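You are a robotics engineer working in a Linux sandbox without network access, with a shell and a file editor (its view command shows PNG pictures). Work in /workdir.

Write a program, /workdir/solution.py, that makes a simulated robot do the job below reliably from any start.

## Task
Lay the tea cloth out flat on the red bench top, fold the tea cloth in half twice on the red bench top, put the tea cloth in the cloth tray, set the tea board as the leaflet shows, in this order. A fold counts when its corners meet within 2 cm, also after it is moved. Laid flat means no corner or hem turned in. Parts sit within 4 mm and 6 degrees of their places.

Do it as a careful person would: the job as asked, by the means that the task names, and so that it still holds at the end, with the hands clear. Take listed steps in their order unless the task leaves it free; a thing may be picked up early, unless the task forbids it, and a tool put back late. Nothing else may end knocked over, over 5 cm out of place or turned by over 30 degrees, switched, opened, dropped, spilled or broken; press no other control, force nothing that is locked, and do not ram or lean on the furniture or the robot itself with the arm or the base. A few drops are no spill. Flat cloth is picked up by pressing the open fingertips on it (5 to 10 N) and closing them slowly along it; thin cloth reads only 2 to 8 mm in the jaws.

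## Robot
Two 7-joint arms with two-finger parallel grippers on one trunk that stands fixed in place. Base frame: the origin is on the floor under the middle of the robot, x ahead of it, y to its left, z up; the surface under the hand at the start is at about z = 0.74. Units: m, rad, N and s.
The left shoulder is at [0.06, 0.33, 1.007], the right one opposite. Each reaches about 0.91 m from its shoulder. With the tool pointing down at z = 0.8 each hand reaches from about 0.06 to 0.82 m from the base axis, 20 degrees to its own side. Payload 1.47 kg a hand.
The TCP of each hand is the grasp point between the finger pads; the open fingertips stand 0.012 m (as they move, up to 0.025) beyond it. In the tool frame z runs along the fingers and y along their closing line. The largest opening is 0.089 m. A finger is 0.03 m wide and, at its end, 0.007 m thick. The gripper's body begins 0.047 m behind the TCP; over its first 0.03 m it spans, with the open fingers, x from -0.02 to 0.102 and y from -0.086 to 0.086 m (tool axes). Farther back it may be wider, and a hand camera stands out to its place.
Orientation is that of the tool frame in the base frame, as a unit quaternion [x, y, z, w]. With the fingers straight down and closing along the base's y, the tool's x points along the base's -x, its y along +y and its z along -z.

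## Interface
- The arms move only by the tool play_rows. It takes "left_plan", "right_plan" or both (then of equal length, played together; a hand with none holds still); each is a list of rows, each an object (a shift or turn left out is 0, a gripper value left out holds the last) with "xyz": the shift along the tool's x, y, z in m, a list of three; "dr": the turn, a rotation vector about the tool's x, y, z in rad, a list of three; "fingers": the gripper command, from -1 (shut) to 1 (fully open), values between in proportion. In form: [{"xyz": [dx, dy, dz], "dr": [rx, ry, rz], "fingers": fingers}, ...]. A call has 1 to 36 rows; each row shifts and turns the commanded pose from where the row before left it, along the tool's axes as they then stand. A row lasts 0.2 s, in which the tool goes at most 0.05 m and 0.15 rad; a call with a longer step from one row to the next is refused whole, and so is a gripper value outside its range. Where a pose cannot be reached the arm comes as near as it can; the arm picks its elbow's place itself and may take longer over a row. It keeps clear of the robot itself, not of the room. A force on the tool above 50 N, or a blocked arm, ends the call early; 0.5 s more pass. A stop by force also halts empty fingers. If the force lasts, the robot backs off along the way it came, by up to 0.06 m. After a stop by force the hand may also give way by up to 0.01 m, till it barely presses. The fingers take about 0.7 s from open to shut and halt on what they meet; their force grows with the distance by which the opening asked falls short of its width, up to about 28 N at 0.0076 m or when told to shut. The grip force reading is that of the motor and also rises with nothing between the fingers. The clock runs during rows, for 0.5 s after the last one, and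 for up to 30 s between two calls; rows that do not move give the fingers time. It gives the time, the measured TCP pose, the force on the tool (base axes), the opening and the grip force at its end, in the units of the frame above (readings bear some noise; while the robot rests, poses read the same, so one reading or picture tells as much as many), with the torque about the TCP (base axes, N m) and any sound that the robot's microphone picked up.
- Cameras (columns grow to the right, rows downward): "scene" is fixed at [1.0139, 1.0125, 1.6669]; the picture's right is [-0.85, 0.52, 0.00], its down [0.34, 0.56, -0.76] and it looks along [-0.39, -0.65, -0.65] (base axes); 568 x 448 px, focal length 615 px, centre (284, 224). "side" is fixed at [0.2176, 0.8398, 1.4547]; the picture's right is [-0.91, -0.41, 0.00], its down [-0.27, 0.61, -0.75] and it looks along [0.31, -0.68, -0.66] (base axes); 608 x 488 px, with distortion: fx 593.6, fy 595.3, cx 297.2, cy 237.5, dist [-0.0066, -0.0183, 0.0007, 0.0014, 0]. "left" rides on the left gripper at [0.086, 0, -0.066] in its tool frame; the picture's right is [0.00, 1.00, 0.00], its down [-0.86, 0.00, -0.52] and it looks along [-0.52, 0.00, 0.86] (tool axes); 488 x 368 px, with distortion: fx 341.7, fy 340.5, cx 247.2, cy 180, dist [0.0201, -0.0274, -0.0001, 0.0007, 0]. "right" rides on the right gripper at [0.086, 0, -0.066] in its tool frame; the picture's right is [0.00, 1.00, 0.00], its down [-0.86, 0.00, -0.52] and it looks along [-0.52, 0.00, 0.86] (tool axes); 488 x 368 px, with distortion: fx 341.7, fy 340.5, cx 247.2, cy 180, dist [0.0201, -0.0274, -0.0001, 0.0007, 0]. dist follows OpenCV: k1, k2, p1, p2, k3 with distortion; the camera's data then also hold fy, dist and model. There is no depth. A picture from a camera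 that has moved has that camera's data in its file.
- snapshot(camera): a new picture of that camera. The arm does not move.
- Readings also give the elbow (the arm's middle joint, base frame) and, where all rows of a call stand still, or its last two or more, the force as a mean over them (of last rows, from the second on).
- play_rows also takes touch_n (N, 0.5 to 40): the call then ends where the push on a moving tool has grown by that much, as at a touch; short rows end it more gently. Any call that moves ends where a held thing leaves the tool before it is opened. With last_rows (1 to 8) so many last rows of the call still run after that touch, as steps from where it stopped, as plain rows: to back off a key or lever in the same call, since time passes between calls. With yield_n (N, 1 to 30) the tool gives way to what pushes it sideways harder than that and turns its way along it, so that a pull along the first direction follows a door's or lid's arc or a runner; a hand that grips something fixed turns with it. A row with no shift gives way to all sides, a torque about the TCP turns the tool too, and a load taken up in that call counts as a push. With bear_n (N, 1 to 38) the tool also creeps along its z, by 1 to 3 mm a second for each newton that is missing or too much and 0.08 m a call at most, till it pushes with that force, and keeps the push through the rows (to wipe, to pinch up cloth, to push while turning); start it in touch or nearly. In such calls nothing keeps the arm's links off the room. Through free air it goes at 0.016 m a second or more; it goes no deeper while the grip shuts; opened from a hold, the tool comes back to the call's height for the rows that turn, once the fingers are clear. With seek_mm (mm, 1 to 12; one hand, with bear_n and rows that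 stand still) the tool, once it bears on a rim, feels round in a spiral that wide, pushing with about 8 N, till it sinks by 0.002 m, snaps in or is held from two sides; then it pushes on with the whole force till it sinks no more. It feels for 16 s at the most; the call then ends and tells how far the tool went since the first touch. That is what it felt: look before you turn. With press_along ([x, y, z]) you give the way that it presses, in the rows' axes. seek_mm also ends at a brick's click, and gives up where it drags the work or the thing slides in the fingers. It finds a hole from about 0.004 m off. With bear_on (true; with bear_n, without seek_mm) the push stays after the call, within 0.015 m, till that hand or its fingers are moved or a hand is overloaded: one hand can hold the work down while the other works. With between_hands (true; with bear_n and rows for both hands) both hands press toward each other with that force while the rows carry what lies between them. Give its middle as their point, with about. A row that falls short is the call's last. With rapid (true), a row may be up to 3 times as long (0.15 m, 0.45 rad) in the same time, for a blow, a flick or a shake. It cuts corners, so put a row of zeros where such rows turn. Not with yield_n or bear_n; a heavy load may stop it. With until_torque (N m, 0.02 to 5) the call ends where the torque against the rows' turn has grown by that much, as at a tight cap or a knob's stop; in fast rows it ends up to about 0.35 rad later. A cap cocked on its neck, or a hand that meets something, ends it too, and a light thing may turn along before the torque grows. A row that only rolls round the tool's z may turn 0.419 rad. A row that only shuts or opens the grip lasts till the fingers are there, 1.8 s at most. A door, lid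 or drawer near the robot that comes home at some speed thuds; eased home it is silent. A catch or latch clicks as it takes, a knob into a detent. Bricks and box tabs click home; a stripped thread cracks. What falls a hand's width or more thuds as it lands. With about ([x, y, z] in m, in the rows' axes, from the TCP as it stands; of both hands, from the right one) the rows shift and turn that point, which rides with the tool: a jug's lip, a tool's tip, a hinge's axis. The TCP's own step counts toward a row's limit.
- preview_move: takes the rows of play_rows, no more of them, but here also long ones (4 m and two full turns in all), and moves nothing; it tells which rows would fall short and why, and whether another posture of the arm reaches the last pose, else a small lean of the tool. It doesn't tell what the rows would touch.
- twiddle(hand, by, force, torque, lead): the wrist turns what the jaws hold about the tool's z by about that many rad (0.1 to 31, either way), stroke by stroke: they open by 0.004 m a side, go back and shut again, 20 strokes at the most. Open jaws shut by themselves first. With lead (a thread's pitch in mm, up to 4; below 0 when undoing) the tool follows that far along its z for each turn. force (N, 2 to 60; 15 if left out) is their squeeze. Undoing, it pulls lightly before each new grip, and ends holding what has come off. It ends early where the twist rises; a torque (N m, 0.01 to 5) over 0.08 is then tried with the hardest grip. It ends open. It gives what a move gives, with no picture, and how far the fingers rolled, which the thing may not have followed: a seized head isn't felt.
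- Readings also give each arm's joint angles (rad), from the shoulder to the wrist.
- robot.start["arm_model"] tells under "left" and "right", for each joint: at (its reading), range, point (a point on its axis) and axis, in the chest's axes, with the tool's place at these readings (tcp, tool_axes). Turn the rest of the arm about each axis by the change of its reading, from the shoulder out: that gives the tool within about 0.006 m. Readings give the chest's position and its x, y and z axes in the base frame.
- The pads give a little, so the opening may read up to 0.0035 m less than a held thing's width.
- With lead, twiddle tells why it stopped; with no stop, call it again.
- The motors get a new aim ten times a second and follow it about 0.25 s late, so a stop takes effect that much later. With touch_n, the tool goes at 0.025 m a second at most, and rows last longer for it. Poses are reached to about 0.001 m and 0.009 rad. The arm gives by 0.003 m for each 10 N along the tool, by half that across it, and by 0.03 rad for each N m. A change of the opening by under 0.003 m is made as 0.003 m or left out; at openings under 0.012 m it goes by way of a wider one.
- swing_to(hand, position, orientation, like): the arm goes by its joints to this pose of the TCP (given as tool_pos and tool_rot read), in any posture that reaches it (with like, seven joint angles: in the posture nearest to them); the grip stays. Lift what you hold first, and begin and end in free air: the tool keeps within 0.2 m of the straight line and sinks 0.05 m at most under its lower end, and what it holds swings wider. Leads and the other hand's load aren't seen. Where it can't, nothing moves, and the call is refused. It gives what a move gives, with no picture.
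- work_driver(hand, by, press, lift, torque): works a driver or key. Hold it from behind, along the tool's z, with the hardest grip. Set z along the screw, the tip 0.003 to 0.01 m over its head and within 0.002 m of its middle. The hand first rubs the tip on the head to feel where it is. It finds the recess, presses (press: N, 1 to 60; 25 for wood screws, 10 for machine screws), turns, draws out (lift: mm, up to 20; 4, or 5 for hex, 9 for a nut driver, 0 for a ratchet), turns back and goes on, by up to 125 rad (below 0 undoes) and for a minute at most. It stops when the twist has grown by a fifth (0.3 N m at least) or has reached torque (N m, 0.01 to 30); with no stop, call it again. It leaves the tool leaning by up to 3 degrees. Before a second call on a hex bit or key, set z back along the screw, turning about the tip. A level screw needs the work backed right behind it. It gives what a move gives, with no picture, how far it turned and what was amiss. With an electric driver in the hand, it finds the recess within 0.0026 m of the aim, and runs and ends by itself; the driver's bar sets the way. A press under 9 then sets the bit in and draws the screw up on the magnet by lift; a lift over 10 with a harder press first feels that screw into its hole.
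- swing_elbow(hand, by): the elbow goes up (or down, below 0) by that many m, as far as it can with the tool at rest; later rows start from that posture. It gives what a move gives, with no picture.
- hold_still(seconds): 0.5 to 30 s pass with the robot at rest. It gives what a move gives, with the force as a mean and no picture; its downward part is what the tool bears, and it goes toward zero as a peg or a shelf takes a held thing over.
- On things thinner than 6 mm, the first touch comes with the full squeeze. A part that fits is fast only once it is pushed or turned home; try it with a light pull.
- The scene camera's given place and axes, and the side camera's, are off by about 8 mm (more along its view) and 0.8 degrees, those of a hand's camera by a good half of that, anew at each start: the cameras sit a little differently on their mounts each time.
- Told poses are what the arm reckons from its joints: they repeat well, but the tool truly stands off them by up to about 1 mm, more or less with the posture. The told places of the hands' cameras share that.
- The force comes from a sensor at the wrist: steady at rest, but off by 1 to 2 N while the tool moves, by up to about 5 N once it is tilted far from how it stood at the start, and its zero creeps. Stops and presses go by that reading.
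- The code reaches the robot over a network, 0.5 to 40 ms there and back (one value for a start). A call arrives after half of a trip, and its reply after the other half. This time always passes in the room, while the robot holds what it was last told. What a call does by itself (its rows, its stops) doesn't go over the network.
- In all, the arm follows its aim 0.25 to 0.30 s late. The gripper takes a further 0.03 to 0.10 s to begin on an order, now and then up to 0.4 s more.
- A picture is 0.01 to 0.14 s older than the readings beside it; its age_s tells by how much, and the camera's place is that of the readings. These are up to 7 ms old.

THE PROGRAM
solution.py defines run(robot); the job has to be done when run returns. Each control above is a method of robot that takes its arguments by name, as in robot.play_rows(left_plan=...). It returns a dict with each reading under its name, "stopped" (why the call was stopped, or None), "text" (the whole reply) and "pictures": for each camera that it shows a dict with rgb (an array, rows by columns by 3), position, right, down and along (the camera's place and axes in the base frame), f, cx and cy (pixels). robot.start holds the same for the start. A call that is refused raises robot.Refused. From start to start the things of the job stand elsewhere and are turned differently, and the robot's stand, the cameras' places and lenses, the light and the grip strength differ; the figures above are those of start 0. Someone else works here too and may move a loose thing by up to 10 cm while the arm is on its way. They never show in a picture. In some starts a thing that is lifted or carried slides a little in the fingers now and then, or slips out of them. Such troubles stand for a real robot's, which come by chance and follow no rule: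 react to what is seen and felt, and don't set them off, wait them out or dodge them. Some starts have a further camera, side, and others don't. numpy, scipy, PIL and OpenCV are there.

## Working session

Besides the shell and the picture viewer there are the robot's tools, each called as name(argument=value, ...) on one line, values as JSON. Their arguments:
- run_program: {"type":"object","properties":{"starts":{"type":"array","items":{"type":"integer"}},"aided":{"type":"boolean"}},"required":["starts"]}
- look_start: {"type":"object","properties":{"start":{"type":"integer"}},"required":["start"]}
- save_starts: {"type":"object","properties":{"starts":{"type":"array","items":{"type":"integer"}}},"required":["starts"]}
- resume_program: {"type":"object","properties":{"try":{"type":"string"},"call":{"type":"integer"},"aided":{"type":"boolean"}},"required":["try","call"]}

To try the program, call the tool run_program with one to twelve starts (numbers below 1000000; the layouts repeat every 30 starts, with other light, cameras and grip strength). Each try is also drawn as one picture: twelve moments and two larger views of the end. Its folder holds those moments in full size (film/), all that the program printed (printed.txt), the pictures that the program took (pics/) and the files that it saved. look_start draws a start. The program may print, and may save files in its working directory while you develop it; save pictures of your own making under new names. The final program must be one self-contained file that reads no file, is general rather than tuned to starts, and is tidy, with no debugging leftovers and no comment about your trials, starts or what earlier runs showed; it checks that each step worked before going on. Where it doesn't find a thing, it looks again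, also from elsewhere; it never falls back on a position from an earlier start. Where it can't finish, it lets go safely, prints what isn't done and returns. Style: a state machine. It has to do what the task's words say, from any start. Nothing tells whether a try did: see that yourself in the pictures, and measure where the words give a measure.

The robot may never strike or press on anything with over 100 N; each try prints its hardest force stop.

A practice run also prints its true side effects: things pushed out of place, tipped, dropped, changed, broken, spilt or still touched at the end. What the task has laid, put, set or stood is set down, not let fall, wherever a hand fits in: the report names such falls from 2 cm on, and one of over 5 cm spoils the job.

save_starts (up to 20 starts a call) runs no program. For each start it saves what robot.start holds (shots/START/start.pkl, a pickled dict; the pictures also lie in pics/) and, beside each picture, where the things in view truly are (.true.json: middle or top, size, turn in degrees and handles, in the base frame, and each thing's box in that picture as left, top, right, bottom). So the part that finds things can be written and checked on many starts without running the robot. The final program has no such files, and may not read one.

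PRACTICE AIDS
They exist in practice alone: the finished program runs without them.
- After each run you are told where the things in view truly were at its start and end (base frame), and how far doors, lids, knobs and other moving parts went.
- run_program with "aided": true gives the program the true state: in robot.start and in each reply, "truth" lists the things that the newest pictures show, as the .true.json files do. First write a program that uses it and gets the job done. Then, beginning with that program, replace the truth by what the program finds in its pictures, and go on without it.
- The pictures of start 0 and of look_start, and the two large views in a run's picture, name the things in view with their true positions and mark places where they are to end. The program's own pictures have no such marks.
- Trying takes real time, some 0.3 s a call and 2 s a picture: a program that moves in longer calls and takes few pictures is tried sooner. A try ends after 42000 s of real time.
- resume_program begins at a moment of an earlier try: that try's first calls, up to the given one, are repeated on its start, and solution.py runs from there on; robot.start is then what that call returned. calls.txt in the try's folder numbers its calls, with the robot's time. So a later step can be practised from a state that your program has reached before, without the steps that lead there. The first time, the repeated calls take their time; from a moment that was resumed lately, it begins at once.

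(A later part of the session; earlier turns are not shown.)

run_program(starts=[374,378,384,390,393,397,348,365,398,399,400,401], aided=true)

```text
start 374: the program ran to its end; ended at 978 s after 472 calls; force stops 0; side effects: none; picture: runs/131_start374/film.png
truly, at the start (base frame, m): tea cloth middle [0.569, 0.057, 0.759], its own corners [[0.524, 0.139, 0.746], [0.523, 0.045, 0.741], [0.541, -0.043, 0.741], [0.64, 0.071, 0.742]], 22% lying open; red bench top top [0.675, 0.08, 0.74], turned -90.0 degrees; tray top [0.577, 0.357, 0.745], turned -85.0 degrees; tea board middle [0.371, 0.356, 0.751], turned -89.0 degrees; brewing pot middle [0.425, -0.395, 0.771], turned 86.0 degrees; leaf caddy middle [0.507, -0.144, 0.772], turned 62.0 degrees; tasting cup middle [0.363, -0.001, 0.759], turned 176.0 degrees; tasting cup middle [0.504, -0.27, 0.759], turned -63.0 degrees; tasting cup middle [0.403, -0.206, 0.759], turned -165.0 degrees; tasting cup middle [0.58, -0.346, 0.759], turned -46.0 degrees; tea strainer middle [0.677, -0.164, 0.762], turned 114.0 degrees; pot lid middle [0.378, -0.302, 0.755], turned 66.0 degrees; cloth tray middle [0.577, 0.357, 0.749], turned -85.0 degrees; leaflet middle [0.883, -0.037, 0.873], turned -102.0 degrees
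truly, at the end (base frame, m): tea cloth middle [0.511, -0.008, 0.742], its own corners [[0.652, -0.165, 0.743], [0.663, 0.129, 0.741], [0.372, 0.147, 0.741], [0.355, -0.145, 0.741]], 99% lying open; red bench top top [0.675, 0.08, 0.74], turned -90.0 degrees; tray top [0.577, 0.357, 0.745], turned -85.0 degrees; tea board middle [0.371, 0.356, 0.751], turned -89.0 degrees; brewing pot middle [0.425, -0.395, 0.771], turned 86.0 degrees; leaf caddy middle [0.716, -0.339, 0.772], turned 38.0 degrees; tasting cup middle [0.361, 0.56, 0.759], turned -100.0 degrees; tasting cup middle [0.518, -0.438, 0.759], turned -85.0 degrees; tasting cup middle [0.357, -0.478, 0.759], turned 154.0 degrees; tasting cup middle [0.58, -0.346, 0.759], turned -46.0 degrees; tea strainer middle [0.636, -0.279, 0.762], turned 82.0 degrees; pot lid middle [0.336, -0.379, 0.755], turned 51.0 degrees; cloth tray middle [0.577, 0.357, 0.749], turned -85.0 degrees

start 378: the program ran to its end; ended at 665 s after 331 calls; force stops 0; side effects: none; picture: runs/131_start378/film.png
truly, at the start (base frame, m): tea cloth middle [0.653, -0.095, 0.758], its own corners [[0.606, -0.007, 0.745], [0.605, -0.104, 0.741], [0.617, -0.183, 0.741], [0.734, -0.077, 0.741]], 24% lying open; red bench top top [0.775, -0.12, 0.74], turned -90.0 degrees; tray top [0.72, 0.224, 0.745], turned -90.0 degrees; tea board middle [0.502, 0.312, 0.751], turned -92.0 degrees; brewing pot middle [0.762, -0.308, 0.771], turned -55.0 degrees; leaf caddy middle [0.434, -0.11, 0.772], turned -61.0 degrees; tasting cup middle [0.676, -0.392, 0.759], turned -34.0 degrees; tasting cup middle [0.453, -0.191, 0.759], turned -135.0 degrees; tasting cup middle [0.584, -0.52, 0.759], turned -33.0 degrees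; tasting cup middle [0.528, -0.336, 0.759], turned 133.0 degrees; tea strainer middle [0.451, -0.302, 0.762], turned -5.0 degrees; pot lid middle [0.66, -0.287, 0.755], turned 129.0 degrees; cloth tray middle [0.72, 0.224, 0.749], turned -90.0 degrees
truly, at the end (base frame, m): tea cloth middle [0.595, -0.096, 0.742], its own corners [[0.458, -0.256, 0.744], [0.75, -0.23, 0.741], [0.731, 0.065, 0.741], [0.437, 0.038, 0.741]], 100% lying open; red bench top top [0.775, -0.12, 0.74], turned -90.0 degrees; tray top [0.72, 0.224, 0.745], turned -90.0 degrees; tea board middle [0.502, 0.312, 0.751], turned -92.0 degrees; brewing pot middle [0.747, -0.462, 0.771], turned -68.0 degrees; leaf caddy middle [0.418, 0.519, 0.772], turned 17.0 degrees; tasting cup middle [0.676, -0.392, 0.759], turned -34.0 degrees; tasting cup middle [0.658, 0.44, 0.759], turned -66.0 degrees; tasting cup middle [0.584, -0.52, 0.759], turned -33.0 degrees; tasting cup middle [0.526, -0.462, 0.759], turned 118.0 degrees; tea strainer middle [0.446, -0.463, 0.762], turned -28.0 degrees; pot lid middle [0.745, -0.387, 0.755], turned 75.0 degrees

start 384: the program ran to its end; ended at 423 s after 229 calls; force stops 0; side effects: none; picture: runs/131_start384/film.png
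truly, at the start (base frame, m): tea cloth middle [0.564, 0.074, 0.756], its own corners [[0.572, 0.166, 0.745], [0.509, 0.107, 0.742], [0.489, 0.039, 0.751], [0.618, 0.04, 0.741]], 25% lying open; red bench top top [0.675, 0.08, 0.74], turned -90.0 degrees; tray top [0.604, 0.427, 0.745], turned -98.0 degrees; tea board middle [0.38, 0.402, 0.751], turned -89.0 degrees; brewing pot middle [0.358, -0.353, 0.771], turned -105.0 degrees; leaf caddy middle [0.76, -0.22, 0.772], turned 23.0 degrees; tasting cup middle [0.332, 0.196, 0.759], turned 97.0 degrees; tasting cup middle [0.605, -0.215, 0.759], turned 14.0 degrees; tasting cup middle [0.357, 0.045, 0.759], turned -95.0 degrees; tasting cup middle [0.635, -0.443, 0.759], turned -17.0 degrees; tea strainer middle [0.478, -0.196, 0.762], turned -110.0 degrees; pot lid middle [0.369, -0.26, 0.755], turned 165.0 degrees; cloth tray middle [0.604, 0.427, 0.749], turned -98.0 degrees
truly, at the end (base frame, m): tea cloth middle [0.473, 0.036, 0.741], its own corners [[0.315, 0.175, 0.744], [0.333, -0.116, 0.741], [0.627, -0.104, 0.741], [0.612, 0.192, 0.741]], 100% lying open; red bench top top [0.675, 0.08, 0.74], turned -90.0 degrees; tray top [0.604, 0.427, 0.745], turned -98.0 degrees; tea board middle [0.38, 0.402, 0.751], turned -89.0 degrees; brewing pot middle [0.358, -0.353, 0.771], turned -105.0 degrees; leaf caddy middle [0.76, -0.22, 0.772], turned 23.0 degrees; tasting cup middle [0.34, 0.6, 0.759], turned 167.0 degrees; tasting cup middle [0.605, -0.215, 0.759], turned 14.0 degrees; tasting cup middle [0.439, 0.639, 0.759], turned -12.0 degrees; tasting cup middle [0.635, -0.443, 0.759], turned -17.0 degrees; tea strainer middle [0.565, -0.32, 0.762], turned -127.0 degrees; pot lid middle [0.465, -0.319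, 0.755], turned 153.0 degrees; cloth tray middle [0.604, 0.427, 0.749], turned -98.0 degrees

start 390: the program ran to its end; ended at 614 s after 304 calls; force stops 0; side effects: none; picture: runs/131_start390/film.png
truly, at the start (base frame, m): tea cloth middle [0.613, 0.03, 0.757], its own corners [[0.593, 0.125, 0.745], [0.565, 0.027, 0.741], [0.568, -0.066, 0.741], [0.719, 0.053, 0.741]], 29% lying open; red bench top top [0.725, 0.03, 0.74], turned -90.0 degrees; tray top [0.667, 0.33, 0.745], turned -78.0 degrees; tea board middle [0.428, 0.399, 0.751], turned -85.0 degrees; brewing pot middle [0.789, -0.32, 0.771], turned -50.0 degrees; leaf caddy middle [0.468, -0.125, 0.772], turned -96.0 degrees; tasting cup middle [0.495, -0.243, 0.759], turned -28.0 degrees; tasting cup middle [0.338, -0.113, 0.759], turned 161.0 degrees; tasting cup middle [0.583, -0.18, 0.759], turned -25.0 degrees; tasting cup middle [0.595, -0.495, 0.759], turned -45.0 degrees; tea strainer middle [0.736, -0.121, 0.762], turned 23.0 degrees; pot lid middle [0.415, -0.363, 0.755], turned -73.0 degrees; cloth tray middle [0.667, 0.33, 0.749], turned -78.0 degrees
truly, at the end (base frame, m): tea cloth middle [0.549, 0.022, 0.742], its own corners [[0.455, 0.208, 0.745], [0.367, -0.073, 0.741], [0.644, -0.163, 0.741], [0.731, 0.116, 0.745]], 99% lying open; red bench top top [0.725, 0.03, 0.74], turned -90.0 degrees; tray top [0.667, 0.33, 0.745], turned -78.0 degrees; tea board middle [0.428, 0.399, 0.751], turned -85.0 degrees; brewing pot middle [0.789, -0.32, 0.771], turned -50.0 degrees; leaf caddy middle [0.558, 0.519, 0.772], turned -27.0 degrees; tasting cup middle [0.575, -0.281, 0.759], turned -31.0 degrees; tasting cup middle [0.379, 0.599, 0.759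], turned -102.0 degrees; tasting cup middle [0.636, -0.36, 0.759], turned -38.0 degrees; tasting cup middle [0.595, -0.495, 0.759], turned -45.0 degrees; tea strainer middle [0.695, -0.281, 0.762], turned 9.0 degrees; pot lid middle [0.415, -0.363, 0.755], turned -73.0 degrees

start 393: the program ran to its end; ended at 665 s after 353 calls; force stops 0; side effects: none; picture: runs/131_start393/film.png
truly, at the start (base frame, m): tea cloth middle [0.581, 0.277, 0.766], its own corners [[0.568, 0.375, 0.744], [0.535, 0.293, 0.751], [0.517, 0.187, 0.741], [0.652, 0.271, 0.741]], 21% lying open; red bench top top [0.675, 0.28, 0.74], turned -90.0 degrees; tray top [0.723, 0.614, 0.745], turned -78.0 degrees; tea board middle [0.407, 0.604, 0.751], turned -90.0 degrees; brewing pot middle [0.487, 0.114, 0.771], turned -87.0 degrees; leaf caddy middle [0.696, -0.099, 0.772], turned -10.0 degrees; tasting cup middle [0.35, -0.161, 0.759], turned -19.0 degrees; tasting cup middle [0.388, -0.045, 0.759], turned 15.0 degrees; tasting cup middle [0.557, -0.007, 0.759], turned 154.0 degrees; tasting cup middle [0.513, -0.114, 0.759], turned -148.0 degrees; tea strainer middle [0.603, -0.194, 0.762], turned 83.0 degrees; pot lid middle [0.392, 0.145, 0.755], turned -109.0 degrees; leaflet middle [0.752, 0.214, 0.873], turned -91.0 degrees
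truly, at the end (base frame, m): tea cloth middle [0.459, -0.14, 0.742], its own corners [[0.321, 0.02, 0.744], [0.301, -0.269, 0.741], [0.594, -0.3, 0.741], [0.615, -0.006, 0.741]], 99% lying open; red bench top top [0.675, 0.28, 0.74], turned -90.0 degrees; tray top [0.723, 0.614, 0.745], turned -78.0 degrees; tea board middle [0.407, 0.604, 0.751], turned -90.0 degrees; brewing pot middle [0.359, 0.24, 0.771], turned -78.0 degrees; leaf caddy middle [0.723, -0.119, 0.772], turned -14.0 degrees; tasting cup middle [0.539, 0.779, 0.759], turned 83.0 degrees; tasting cup middle [0.339, 0.419, 0.759], turned 117.0 degrees; tasting cup middle [0.378, 0.339, 0.759], turned -160.0 degrees; tasting cup middle [0.723, -0.32, 0.759], turned -176.0 degrees; tea strainer middle [0.725, -0.219, 0.762], turned 80.0 degrees; pot lid middle [0.341, 0.139, 0.755], turned -114.0 degrees
clear: the grip on the pot is not right

start 397: the program ran to its end; ended at 965 s after 469 calls; force stops 3, the hardest at 60 N; side effects: none; picture: runs/131_start397/film.png
truly, at the start (base frame, m): tea cloth middle [0.622, 0.405, 0.758], its own corners [[0.636, 0.487, 0.746], [0.574, 0.431, 0.743], [0.559, 0.336, 0.741], [0.704, 0.379, 0.741]], 22% lying open; red bench top top [0.725, 0.38, 0.74], turned -90.0 degrees; tray top [0.678, 0.738, 0.745], turned -79.0 degrees; tea board middle [0.45, 0.727, 0.751], turned -90.0 degrees; brewing pot middle [0.664, 0.238, 0.771], turned -24.0 degrees; leaf caddy middle [0.517, 0.163, 0.772], turned 164.0 degrees; tasting cup middle [0.624, 0.001, 0.759], turned 120.0 degrees; tasting cup middle [0.41, 0.315, 0.759], turned 118.0 degrees; tasting cup middle [0.536, 0.042, 0.759], turned 52.0 degrees; tasting cup middle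 [0.451, -0.056, 0.759], turned 16.0 degrees; tea strainer middle [0.667, 0.098, 0.762], turned -138.0 degrees; pot lid middle [0.532, -0.077, 0.755], turned -9.0 degrees
truly, at the end (base frame, m): tea cloth middle [0.444, 0.005, 0.747], its own corners [[0.34, -0.154, 0.755], [0.521, -0.087, 0.742], [0.545, 0.152, 0.741], [0.426, 0.059, 0.741]], 53% lying open; red bench top top [0.725, 0.38, 0.74], turned -90.0 degrees; tray top [0.678, 0.738, 0.745], turned -79.0 degrees; tea board middle [0.45, 0.727, 0.751], turned -90.0 degrees; brewing pot middle [0.478, 0.42, 0.771], turned -3.0 degrees; leaf caddy middle [0.378, 0.4, 0.772], turned -163.0 degrees; tasting cup middle [0.42, 0.5, 0.759], turned 164.0 degrees; tasting cup middle [0.41, 0.315, 0.759], turned 118.0 degrees; tasting cup middle [0.698, 0.52, 0.759], turned 100.0 degrees; tasting cup middle [0.74, 0.46, 0.759], turned 140.0 degrees; tea strainer middle [0.521, 0.52, 0.762], turned -94.0 degrees; pot lid middle [0.38, 0.921, 0.755], turned 93.0 degrees
lay_anew: a move was stopped: stopped in row 3 (left hand): the held thing left the tool; the commanded pose is now the measured one
lay_anew: the pinch holds no cloth
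draw_hem: a move was stopped: stopped in row 3 (right hand): the force on the tool passed its limit at 60 N (the readings are from after the stop); the commanded pose is now the measured one
letting go: a move was stopped: stopped in row 6 (right hand): the force on the tool passed its limit at 53 N (the readings are from after the stop); the commanded pose is now the measured one
shake_out: a move was stopped: stopped in row 3 (right hand): the held thing left the tool; the commanded pose is now the measured one

start 348: the program ran to its end; ended at 854 s after 427 calls; force stops 0; side effects: none; picture: runs/131_start348/film.png
truly, at the start (base frame, m): tea cloth middle [0.653, -0.095, 0.758], its own corners [[0.606, -0.007, 0.745], [0.605, -0.104, 0.741], [0.617, -0.183, 0.741], [0.734, -0.077, 0.741]], 24% lying open; red bench top top [0.775, -0.12, 0.74], turned -90.0 degrees; tray top [0.72, 0.224, 0.745], turned -90.0 degrees; tea board middle [0.502, 0.312, 0.751], turned -92.0 degrees; brewing pot middle [0.762, -0.308, 0.771], turned -55.0 degrees; leaf caddy middle [0.434, -0.11, 0.772], turned -61.0 degrees; tasting cup middle [0.676, -0.392, 0.759], turned -34.0 degrees; tasting cup middle [0.453, -0.191, 0.759], turned -135.0 degrees; tasting cup middle [0.584, -0.52, 0.759], turned -33.0 degrees; tasting cup middle [0.528, -0.336, 0.759], turned 133.0 degrees; tea strainer middle [0.451, -0.302, 0.762], turned -5.0 degrees; pot lid middle [0.66, -0.287, 0.755], turned 129.0 degrees; cloth tray middle [0.72, 0.224, 0.749], turned -90.0 degrees
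truly, at the end (base frame, m): tea cloth middle [0.6, -0.094, 0.742], its own corners [[0.454, -0.246, 0.744], [0.747, -0.238, 0.741], [0.747, 0.056, 0.741], [0.456, 0.049, 0.741]], 99% lying open; red bench top top [0.775, -0.12, 0.74], turned -90.0 degrees; tray top [0.72, 0.224, 0.745], turned -90.0 degrees; tea board middle [0.502, 0.312, 0.751], turned -92.0 degrees; brewing pot middle [0.737, -0.46, 0.771], turned -65.0 degrees; leaf caddy middle [0.46, 0.521, 0.772], turned 15.0 degrees; tasting cup middle [0.676, -0.392, 0.759], turned -34.0 degrees; tasting cup middle [0.659, 0.441, 0.759], turned -71.0 degrees; tasting cup middle [0.584, -0.52, 0.759], turned -33.0 degrees; tasting cup middle [0.638, -0.46, 0.759], turned 145.0 degrees; tea strainer middle [0.438, -0.519, 0.762], turned -36.0 degrees; pot lid middle [0.518, -0.459, 0.755], turned 109.0 degrees
clear: the grip on the caddy is not right

start 365: the program ran to its end; ended at 982 s after 486 calls; force stops 2, the hardest at 60 N; side effects: none; picture: runs/131_start365/film.png
truly, at the start (base frame, m): tea cloth middle [0.573, 0.291, 0.756], its own corners [[0.555, 0.385, 0.747], [0.529, 0.293, 0.741], [0.51, 0.202, 0.741], [0.673, 0.295, 0.741]], 30% lying open; red bench top top [0.675, 0.28, 0.74], turned -90.0 degrees; tray top [0.64, 0.519, 0.745], turned -81.0 degrees; tea board middle [0.405, 0.591, 0.751], turned -94.0 degrees; brewing pot middle [0.52, 0.038, 0.771], turned -34.0 degrees; leaf caddy middle [0.507, -0.207, 0.772], turned -29.0 degrees; tasting cup middle [0.378, 0.143, 0.759], turned 106.0 degrees; tasting cup middle [0.688, 0.05, 0.759], turned -54.0 degrees; tasting cup middle [0.392, -0.092, 0.759], turned -167.0 degrees; tasting cup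 middle [0.519, -0.049, 0.759], turned -100.0 degrees; tea strainer middle [0.646, -0.054, 0.762], turned -55.0 degrees; pot lid middle [0.642, 0.194, 0.755], turned -4.0 degrees; cloth tray middle [0.64, 0.519, 0.749], turned -81.0 degrees
truly, at the end (base frame, m): tea cloth middle [0.482, -0.054, 0.742], its own corners [[0.324, -0.189, 0.743], [0.616, -0.212, 0.741], [0.642, 0.082, 0.741], [0.347, 0.104, 0.741]], 100% lying open; red bench top top [0.675, 0.28, 0.74], turned -90.0 degrees; tray top [0.64, 0.519, 0.745], turned -81.0 degrees; tea board middle [0.405, 0.591, 0.751], turned -94.0 degrees; brewing pot middle [0.734, -0.181, 0.771], turned -62.0 degrees; leaf caddy middle [0.575, -0.281, 0.772], turned -38.0 degrees; tasting cup middle [0.559, 0.719, 0.759], turned 177.0 degrees; tasting cup middle [0.42, 0.28, 0.759], turned -39.0 degrees; tasting cup middle [0.675, -0.281, 0.759], turned 162.0 degrees; tasting cup middle [0.616, -0.36, 0.759], turned -136.0 degrees; tea strainer middle [0.441, 0.381, 0.762], turned -15.0 degrees; pot lid middle [0.339, 0.34, 0.755], turned 35.0 degrees; cloth tray middle [0.64, 0.519, 0.749], turned -81.0 degrees
lay_anew: the pinch holds no cloth
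draw_hem: a move was stopped: stopped in row 3 (left hand): the force on the tool passed its limit at 60 N (the readings are from after the stop); the commanded pose is now the measured one
letting go: a move was stopped: stopped in row 5 (right hand): the force on the tool passed its limit at 50 N (the readings are from after the stop); the commanded pose is now the measured one
scrape: the left hand fell short
letting go: the right hand fell short

start 398: the program ran to its end; ended at 439 s after 231 calls; force stops 0; side effects: none; picture: runs/131_start398/film.png
truly, at the start (base frame, m): tea cloth middle [0.501, 0.036, 0.759], its own corners [[0.471, 0.122, 0.746], [0.45, 0.027, 0.741], [0.454, -0.044, 0.741], [0.579, 0.053, 0.741]], 21% lying open; red bench top top [0.625, 0.03, 0.74], turned -90.0 degrees; tray top [0.669, 0.295, 0.745], turned -107.0 degrees; tea board middle [0.349, 0.399, 0.751], turned -97.0 degrees; brewing pot middle [0.374, -0.094, 0.771], turned 120.0 degrees; leaf caddy middle [0.332, -0.394, 0.772], turned 180.0 degrees; tasting cup middle [0.463, -0.182, 0.759], turned -103.0 degrees; tasting cup middle [0.66, -0.232, 0.759], turned 76.0 degrees; tasting cup middle [0.59, -0.337, 0.759], turned 146.0 degrees; tasting cup middle [0.279, -0.298, 0.759], turned 82.0 degrees; tea strainer middle [0.574, -0.449, 0.762], turned 20.0 degrees; pot lid middle [0.448, -0.303, 0.755], turned -93.0 degrees; cloth tray middle [0.669, 0.295, 0.749], turned -107.0 degrees
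truly, at the end (base frame, m): tea cloth middle [0.472, -0.003, 0.741], its own corners [[0.321, 0.142, 0.744], [0.327, -0.152, 0.741], [0.621, -0.147, 0.741], [0.616, 0.147, 0.746]], 100% lying open; red bench top top [0.625, 0.03, 0.74], turned -90.0 degrees; tray top [0.669, 0.295, 0.745], turned -107.0 degrees; tea board middle [0.349, 0.399, 0.751], turned -97.0 degrees; brewing pot middle [0.5, 0.48, 0.771], turned -167.0 degrees; leaf caddy middle [0.332, -0.394, 0.772], turned 180.0 degrees; tasting cup middle [0.481, 0.38, 0.759], turned -44.0 degrees; tasting cup middle [0.663, -0.299, 0.759], turned 68.0 degrees; tasting cup middle [0.59, -0.337, 0.759], turned 146.0 degrees; tasting cup middle [0.279, -0.298, 0.759], turned 82.0 degrees; tea strainer middle [0.574, -0.449, 0.762], turned 20.0 degrees; pot lid middle [0.444, -0.401, 0.755], turned -107.0 degrees

start 399: the program ran to its end; ended at 807 s after 398 calls; force stops 0; side effects: none; picture: runs/131_start399/film.png
truly, at the start (base frame, m): tea cloth middle [0.506, -0.036, 0.763], its own corners [[0.491, 0.062, 0.741], [0.457, -0.034, 0.751], [0.448, -0.115, 0.741], [0.588, -0.014, 0.743]], 20% lying open; red bench top top [0.725, 0.03, 0.74], turned -90.0 degrees; tray top [0.672, 0.292, 0.745], turned -91.0 degrees; tea board middle [0.442, 0.287, 0.751], turned -98.0 degrees; brewing pot middle [0.67, -0.285, 0.771], turned -132.0 degrees; leaf caddy middle [0.587, -0.145, 0.772], turned -177.0 degrees; tasting cup middle [0.496, -0.534, 0.759], turned 5.0 degrees; tasting cup middle [0.412, -0.312, 0.759], turned 139.0 degrees; tasting cup middle [0.693, -0.416, 0.759], turned -79.0 degrees; tasting cup middle [0.489, -0.395, 0.759], turned -146.0 degrees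; tea strainer middle [0.415, -0.159, 0.762], turned -159.0 degrees; pot lid middle [0.408, 0.048, 0.755], turned 124.0 degrees; cloth tray middle [0.672, 0.292, 0.749], turned -91.0 degrees; leaflet middle [0.861, -0.067, 0.873], turned -89.0 degrees
truly, at the end (base frame, m): tea cloth middle [0.536, -0.08, 0.742], its own corners [[0.389, -0.228, 0.744], [0.684, -0.226, 0.741], [0.68, 0.07, 0.741], [0.389, 0.063, 0.746]], 100% lying open; red bench top top [0.725, 0.03, 0.74], turned -90.0 degrees; tray top [0.672, 0.292, 0.745], turned -91.0 degrees; tea board middle [0.442, 0.287, 0.751], turned -98.0 degrees; brewing pot middle [0.637, -0.339, 0.771], turned -149.0 degrees; leaf caddy middle [0.596, -0.438, 0.772], turned 152.0 degrees; tasting cup middle [0.496, -0.534, 0.759], turned 5.0 degrees; tasting cup middle [0.397, -0.419, 0.759], turned 123.0 degrees; tasting cup middle [0.693, -0.416, 0.759], turned -79.0 degrees; tasting cup middle [0.497, -0.419, 0.759], turned -149.0 degrees; tea strainer middle [0.48, 0.48, 0.762], turned -39.0 degrees; pot lid middle [0.382, 0.501, 0.755], turned 179.0 degrees

start 400: the program ran to its end; ended at 533 s after 284 calls; force stops 0; side effects: none; picture: runs/131_start400/film.png
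truly, at the start (base frame, m): tea cloth middle [0.414, 0.09, 0.759], its own corners [[0.393, 0.176, 0.748], [0.357, 0.097, 0.75], [0.357, 0.002, 0.741], [0.526, 0.127, 0.741]], 28% lying open; red bench top top [0.625, 0.13, 0.74], turned -90.0 degrees; tray top [0.687, 0.433, 0.745], turned -117.0 degrees; tea board middle [0.349, 0.358, 0.751], turned 84.0 degrees; brewing pot middle [0.559, -0.043, 0.771], turned 21.0 degrees; leaf caddy middle [0.449, -0.247, 0.772], turned 27.0 degrees; tasting cup middle [0.304, -0.073, 0.759], turned -35.0 degrees; tasting cup middle [0.412, -0.327, 0.759], turned -89.0 degrees; tasting cup middle [0.562, -0.313, 0.759], turned 28.0 degrees; tasting cup middle [0.398, -0.127, 0.759], turned -48.0 degrees; tea strainer middle [0.551, -0.151, 0.762], turned -20.0 degrees; pot lid middle [0.399, -0.043, 0.755], turned -143.0 degrees; cloth tray middle [0.687, 0.433, 0.749], turned -117.0 degrees; leaflet middle [0.84, -0.029, 0.873], turned -79.0 degrees
truly, at the end (base frame, m): tea cloth middle [0.525, 0.0, 0.741], its own corners [[0.376, 0.148, 0.745], [0.381, -0.144, 0.741], [0.674, -0.145, 0.741], [0.671, 0.148, 0.742]], 98% lying open; red bench top top [0.625, 0.13, 0.74], turned -90.0 degrees; tray top [0.687, 0.433, 0.745], turned -117.0 degrees; tea board middle [0.349, 0.358, 0.751], turned 84.0 degrees; brewing pot middle [0.399, 0.559, 0.771], turned 92.0 degrees; leaf caddy middle [0.424, -0.36, 0.772], turned 29.0 degrees; tasting cup middle [0.298, 0.559, 0.759], turned 68.0 degrees; tasting cup middle [0.3, -0.298, 0.759], turned -85.0 degrees; tasting cup middle [0.562, -0.313, 0.759], turned 28.0 degrees; tasting cup middle [0.498, 0.52, 0.759], turned 29.0 degrees; tea strainer middle [0.662, -0.28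, 0.762], turned -35.0 degrees; pot lid middle [0.48, 0.62, 0.755], turned -15.0 degrees
clear: the grip on the caddy is not right

start 401: the program ran to its end; ended at 645 s after 324 calls; force stops 0; side effects: none; picture: runs/131_start401/film.png
truly, at the start (base frame, m): tea cloth middle [0.628, 0.248, 0.76], its own corners [[0.579, 0.334, 0.744], [0.582, 0.239, 0.741], [0.6, 0.152, 0.741], [0.715, 0.278, 0.741]], 23% lying open; red bench top top [0.725, 0.23, 0.74], turned -90.0 degrees; tray top [0.764, 0.461, 0.745], turned -114.0 degrees; tea board middle [0.44, 0.548, 0.751], turned -83.0 degrees; brewing pot middle [0.592, -0.186, 0.771], turned -39.0 degrees; leaf caddy middle [0.444, -0.032, 0.772], turned 96.0 degrees; tasting cup middle [0.446, 0.089, 0.759], turned -67.0 degrees; tasting cup middle [0.57, -0.016, 0.759], turned 34.0 degrees; tasting cup middle [0.714, -0.028, 0.759], turned -129.0 degrees; tasting cup middle [0.719, 0.202, 0.759], turned -97.0 degrees; tea strainer middle [0.394, -0.115, 0.762], turned -55.0 degrees; pot lid middle [0.445, 0.21, 0.755], turned 55.0 degrees
truly, at the end (base frame, m): tea cloth middle [0.528, -0.047, 0.741], its own corners [[0.378, 0.098, 0.745], [0.383, -0.194, 0.741], [0.676, -0.191, 0.741], [0.67, 0.102, 0.741]], 99% lying open; red bench top top [0.725, 0.23, 0.74], turned -90.0 degrees; tray top [0.764, 0.461, 0.745], turned -114.0 degrees; tea board middle [0.44, 0.548, 0.751], turned -83.0 degrees; brewing pot middle [0.602, -0.34, 0.771], turned -54.0 degrees; leaf caddy middle [0.378, 0.739, 0.772], turned -169.0 degrees; tasting cup middle [0.379, 0.32, 0.759], turned -37.0 degrees; tasting cup middle [0.58, 0.659, 0.759], turned 102.0 degrees; tasting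 cup middle [0.48, 0.339, 0.759], turned -105.0 degrees; tasting cup middle [0.719, 0.202, 0.759], turned -97.0 degrees; tea strainer middle [0.58, 0.559, 0.762], turned 22.0 degrees; pot lid middle [0.44, 0.24, 0.755], turned 59.0 degrees
```

```bash
cd /workdir; cp -r dev dev_131; cat dev/sq.sh dev/pics.sh; dev/sq.sh 131
```

```text
#!/bin/bash
bash /workdir/dev/seq.sh $1 | sed 's/\[o\([0-9]*\) 0\?\([.0-9]*\)\]/\1:\2/g; s/ b b.*/ b../; s/ *\[.*far [.0-9]* / /'
#!/bin/bash
# pics.sh cols scale RUN:first-last ... : montage of o*.png
cd /workdir; python3 - "$@" <<'Q'
import sys,glob,os,numpy as np; sys.path.insert(0,'/workdir/dev'); from mont import mont
cols=int(sys.argv[1]); F=[];L=[]
for a in sys.argv[3:]:
    r,n=a.split(':'); p,s=r.split('.'); d=glob.glob('runs/%s_start%s*'%(p,s))[0]; N=[]
    for x in n.split(','):
        x=[int(y) for y in x.split('-')]; N+=range(x[0],x[-1]+1)
    for k in N:
        f=d+'/o%02d.png'%k
        if os.path.exists(f): F.append(f); L.append('%s o%d'%(s,k))
mont(F,'view/a.png',cols,float(sys.argv[2]),L)
Q
348 wall 951  cccccc !(grip on the) survey cc 1:.24 sl 2:.26 D 3:.45 A 4:.91 S 5:.93 S 6:.92 E 7:.94 S 8:1.0 S 9:1.0 E 10:.98 S 11:.99 fold@427
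365 wall 1225  ccccccccc 1:.3 sl 2:.33 sl 3:.34 D 4:.37 A !(pinchholds no) 5:.33 sl 6:.37 D !(move was stopped:) ! 7:.3 sl 8:.34 A 9:.71 E 10:.74 t 11:.78 E 12:.77 t 13:.78 E !(left hand fell) ! 14:.55 A 15:.9 S 16:.94 S
374 wall 1150  ccccccc 1:.22 sl 2:.23 D 3:.36 A 4:.85 S 5:.89 S 6:.87 S 7:.9 E 8:.94 S 9:.91 E 10:.89 S 11:.92 E 12:.96 S 13:1.0 S 14:1.0 E 15:.98 S
378 wall 761  ccccccc 1:.24 sl 2:.26 D 3:.4 A 4:.88 S 5:.9 S 6:.99 S 7:.96 E 8:.95 S 9:1.0 fold@331
384 wall 561  ccccc 1:.25 sl 2:.28 D 3:.43 A 4:.88 S 5:.98 S 6:1.0 fold@229
390 wall 740  cccccc 1:.29 sl 2:.32 D 3:.4 A 4:.93 S 5:.92 E 6:.83 S 7:.87 E 8:.97 S 9:.99 fold@304
393 wall 745  ccc !(grip on the) survey ccccccc 1:.21 sl 2:.24 D 3:.32 D 4:.47 A 5:.91 S 6:.97 S 7:.99 fold@353
397 wall 1155  cccccccc 1:.22 sl 2:.27 D 3:.4 A !(move was stopped:) 4:.38 D 5:.43 A !(pinchholds no) 6:.39 D !(move was stopped:) ! 7:.29 sl 8:.33 D 9:.38 UP 10:.37 D 11:.4 D 12:.4 D 13:.4 D 14:.38 UP !(move was stopped:) 15:.4 D 16:.39 D 17:.51 D 18:.5 D
398 wall 562  ccccc 1:.21 sl 2:.25 D 3:.37 A 4:.9 S 5:.96 S 6:1.0 fold@231
399 wall 1084  ccccccc 1:.2 sl 2:.23 D 3:.35 A 4:.44 D 5:.45 D 6:.42 A 7:.76 E 8:.62 t 9:.77 E 10:.71 A 11:.89 S 12:.94 S 13:.97 S 14:1.0 fold@398
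400 wall 599  cc !(grip on the) survey ccccccc 1:.28 D 2:.4 A 3:.89 S 4:.98 fold@284
401 wall 769  cccccccc 1:.23 sl 2:.23 sl 3:.23 D 4:.34 sl 5:.4 D 6:.33 sl 7:.35 D 8:.34 A 9:.88 S 10:.96 S 11:.99 fold@324
```

```bash
cd /workdir; dev/pics.sh 8 0.6 131.348:4-11 131.374:4-15 131.378:6-9 131.390:4-9 131.399:7-10 131.365:9-14
```

```text
(no output)
```

View /workdir/view/a.png

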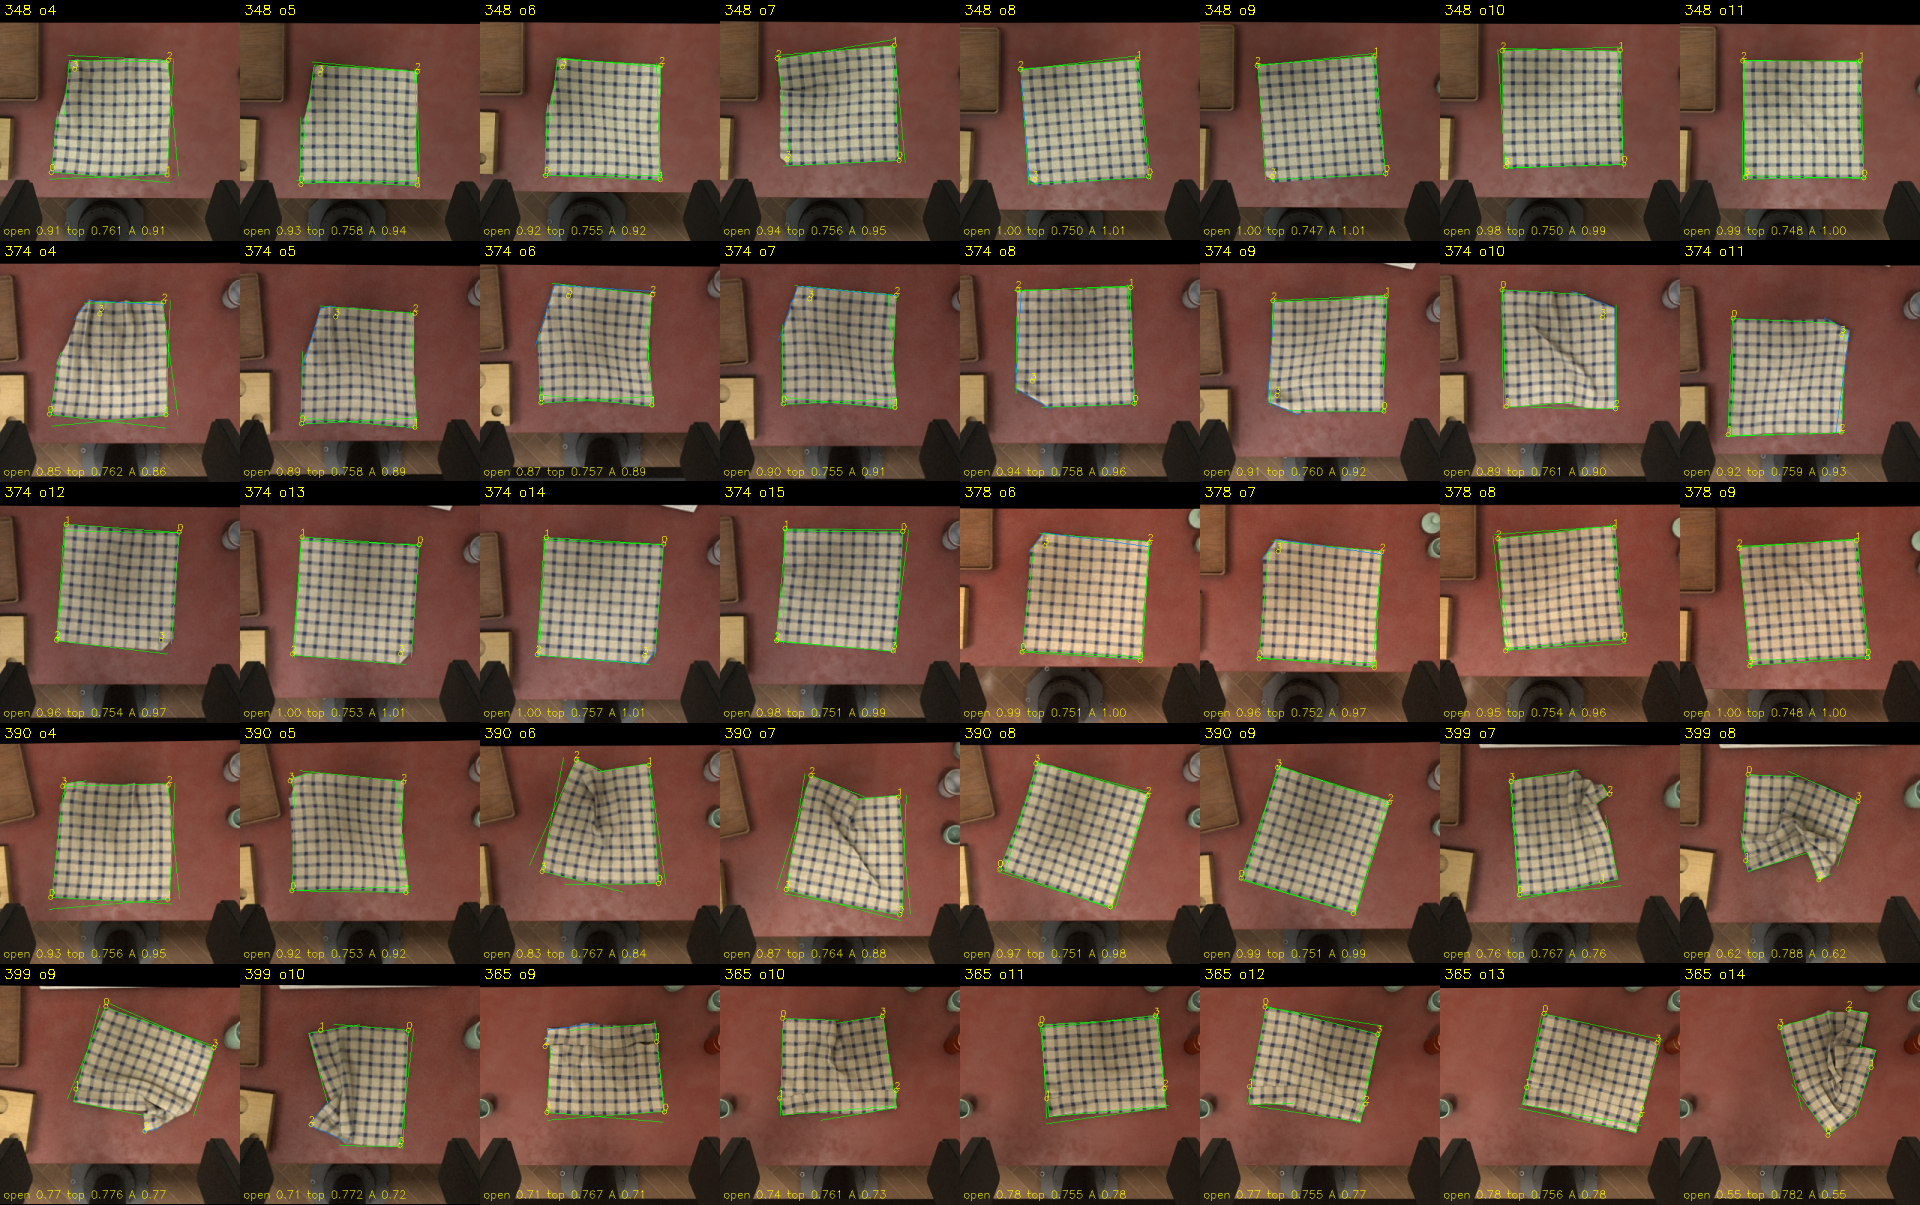

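```bash
cd /workdir; for s in 397 365; do echo == $s; grep -n "TROUBLE\|SHORT" -B7 runs/131_start$s/log.txt | cut -c1-230; done
```

```text
== 397
53-> judge call 206 t 383.0 wall 437
54-  o3 sides [235 134 275 187] area .401 cuts [20 14  2 20] dent 37 true (0.4 array([129  73 276 236]) array([318 149]))
55-tucks [(24 -3.0 124) (51 -2.8 188) (54 -2.6 212) (22 -2.2 190) (20 -1.8 115) (63 -.0 140) (30 1.2 146) (42 1.4 82) (19 1.8 28)]
56-hems [(0.0 3.1 -1)]
57-hems [(0.0 3.1 -1)]
58-> lay_anew call 210 t 392.1 wall 443
59-hems [(0.0 3.1 -1)]
60:TROUBLE a move was stopped: stopped in row 3 (left hand): the held thing left the tool; the commanded pose is now the measured one [ .558 -.049  .786] [ .56  -.203  .785] call 217
--
72-  o5 sides [246 143 267 215] area .422 cuts [20 20  2 20] dent 34 true (0.43 array([154  73 278 221]) array([325 160]))
73-tucks [(15 -3.0 182) (58 -2.8 220) (53 -2.7 230) (22 -2.4 202) (21 -2.0 104) (31 -.3 84) (45 -.1 116) (35 1.1 133) (49 1.3 69) (19 1.8 75)]
74-hems [((0.2) 2.9 -1)]
75-hems [((0.2) 2.9 -1)]
76-> lay_anew call 241 t 460.6 wall 537
77-hems [((0.2) 2.9 -1)]
78-   held | l [ .584 -.088  .76 ] w0.0 | r [ .559 -.221  .762] w0.0023 
79:TROUBLE the pinch holds no cloth [ .584 -.088  .785] [ .561 -.222  .786] call 248
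--
83-hems []
84-hems []
85-> draw_hem call 258 t 497.8 wall 580
86-pairs 1 [['2/19' '3/44'] ['2/19' '3/27'] ['1/39' '3/48'] ['1/39' '1/37']]
87-draw cost .08
88-   pressed | l [ .573 -.127  .747] w0.0136 | r [ .554 -.237  .747] w0.0145 stopped in row 12 (r
89-   drawn | l [ .549 -.06   .744] w0.0131 | r [ .55  -.245  .743] w0.014 
90:TROUBLE a move was stopped: stopped in row 3 (right hand): the force on the tool passed its limit at 60 N (the readings are from after the stop); the commanded pose is now the measured one [ .528 -.037  .918] [ .539 -.222  .913
91:TROUBLE in let_go a move was stopped: stopped in row 6 (right hand): the force on the tool passed its limit at 53 N (the readings are from after the stop); the commanded pose is now the measured one
--
157-> judge call 391 t 790.7 wall 958
158-  o14 sides [145 307 121 250] area .373 cuts [18 22 35 20] dent 33 true (0.38 array([225 198  82 121]) array([270 132]))
159-tucks [(8 2.4 134) (19 2.8 129) (51 -3.1 225) (23 -2.8 239) (64 -2.7 224) (13 -.6 137) (35 -.4 133) (42 -.3 127) (11 -.1 199) (53 .1 240) (56 1.5 57)]
160-hems []
161-hems []
162-> shake_out call 395 t 800.5 wall 963
163-   ridge | r [ .484 -.076  .76 ] w0.0 
164:TROUBLE a move was stopped: stopped in row 3 (right hand): the held thing left the tool; the commanded pose is now the measured one [.42  .579 1.078] [ .491 -.138  .784] call 405
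== 365
68-  o4 sides [246 126 277 186] area .364 cuts [20 20  5 26] dent 14 true (0.37 array([130  80 249 234]) array([320 120]))
69-tucks [(20 -3.0 161) (79 -2.7 226) (41 -2.5 226) (19 -1.9 130) (18 -.2 136) (100 -.0 131) (68 1.3 121) (21 1.9 57)]
70-hems [(0.0 3.1 -1)]
71-hems [(0.0 3.1 -1)]
72-> lay_anew call 235 t 419.3 wall 447
73-hems [(0.0 3.1 -1)]
74-   held | l [ .516 -.004  .762] w0.0 | r [ .514 -.159  .762] w0.0032 
75:TROUBLE the pinch holds no cloth [ .516 -.004  .786] [ .514 -.159  .787] call 242
--
85-hems []
86-hems []
87-> draw_hem call 264 t 484.1 wall 541
88-pairs 1 [['2/19' '1/15'] ['2/19' '3/32'] ['3/14' '0/22'] ['0/21' '3/48']]
89-draw cost .06
90-   pressed | l [.528 .074 .746] w0.014 | r [ .512 -.06   .746] w0.0137 stopped in row 12 (r
91-   drawn | l [ .507 -.007  .744] w0.0137 | r [ .511 -.169  .743] w0.014 
92:TROUBLE a move was stopped: stopped in row 3 (left hand): the force on the tool passed its limit at 60 N (the readings are from after the stop); the commanded pose is now the measured one [.49  .028 .919] [ .509 -.183  .915] ca
93:TROUBLE in let_go a move was stopped: stopped in row 5 (right hand): the force on the tool passed its limit at 50 N (the readings are from after the stop); the commanded pose is now the measured one
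--
151-tucks [(11 -1.6 23) (32 -.3 65) (35 -.2 63) (13 1.4 13) (97 2.9 65) (38 3.0 63)]
152-hems [((1.6) 1.3 -1) ((-11.5) 2.9 -1) ((0.7) -1.8 -1) ((4.4) -.3 1)]
153-hems [((1.6) 1.3 -1) ((-11.5) 2.9 -1) ((0.7) -1.8 -1)]
154-> scrape call 388 t 766.8 wall 938
155-tucks [(3 -1.6 23) (32 -.3 65) (35 -.2 63) (13 1.4 13) (24 2.9 65) (10 3.0 63)]
156-scrape -.2 depth .063 cost 2.71 turn 3.39
157-   pressed | l [.539 .02  .747] w0.0137 | r [.463 .057 .748] w0.0144 stopped in row 11 (r
158:SHORT left [ .511 -.107  .769 -1.608  .399 -.193] [ .445 -.105  .77  -1.761  .37  -.249] [1.412 .599 -.468 2.124 .721 .087 1.742]
159:TROUBLE the left hand fell short [ .445 -.105  .77 ] [ .541 -.141  .766] call 395
160:SHORT right [ .54  -.141  .9   -1.517 -.346  .28 ] [ .54  -.142  .862 -1.519 -.333  .282] [.23 1.255 -.065 .489 -2.74 -1.672 1.707]
161:TROUBLE in let_go the right hand fell short
162:SHORT right [ .54  -.142  .912 -1.517 -.333  .282] [ .538 -.141  .878 -1.52  -.327  .283] [.162 1.21 .269 .532 -3.032 -1.653 1.805]
163:SHORT right [ .523 -.191  .964 -1.52  -.327  .283] [ .526 -.18   .942 -1.52  -.32   .284] [.073 .979 .246 .77 -2.997 -1.658 1.754]
164:SHORT right [ .526 -.179  .992 -1.52  -.322  .284] [ .524 -.18   .95  -1.52  -.322  .284] [.077 .969 .244 .766 -2.993 -1.67 1.758]
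165:SHORT right [ .51  -.231  1.034 -1.52  -.322  .284] [ .519 -.188  .962 -1.517 -.308  .284] [.012 .916 .36 .836 -3.072 -1.651 1.785]
```

```bash
cd /workdir; dev/pics.sh 8 0.6 131.397:1-18 131.365:1-8 131.399:2-7 131.401:1-9
```

```text
(no output)
```

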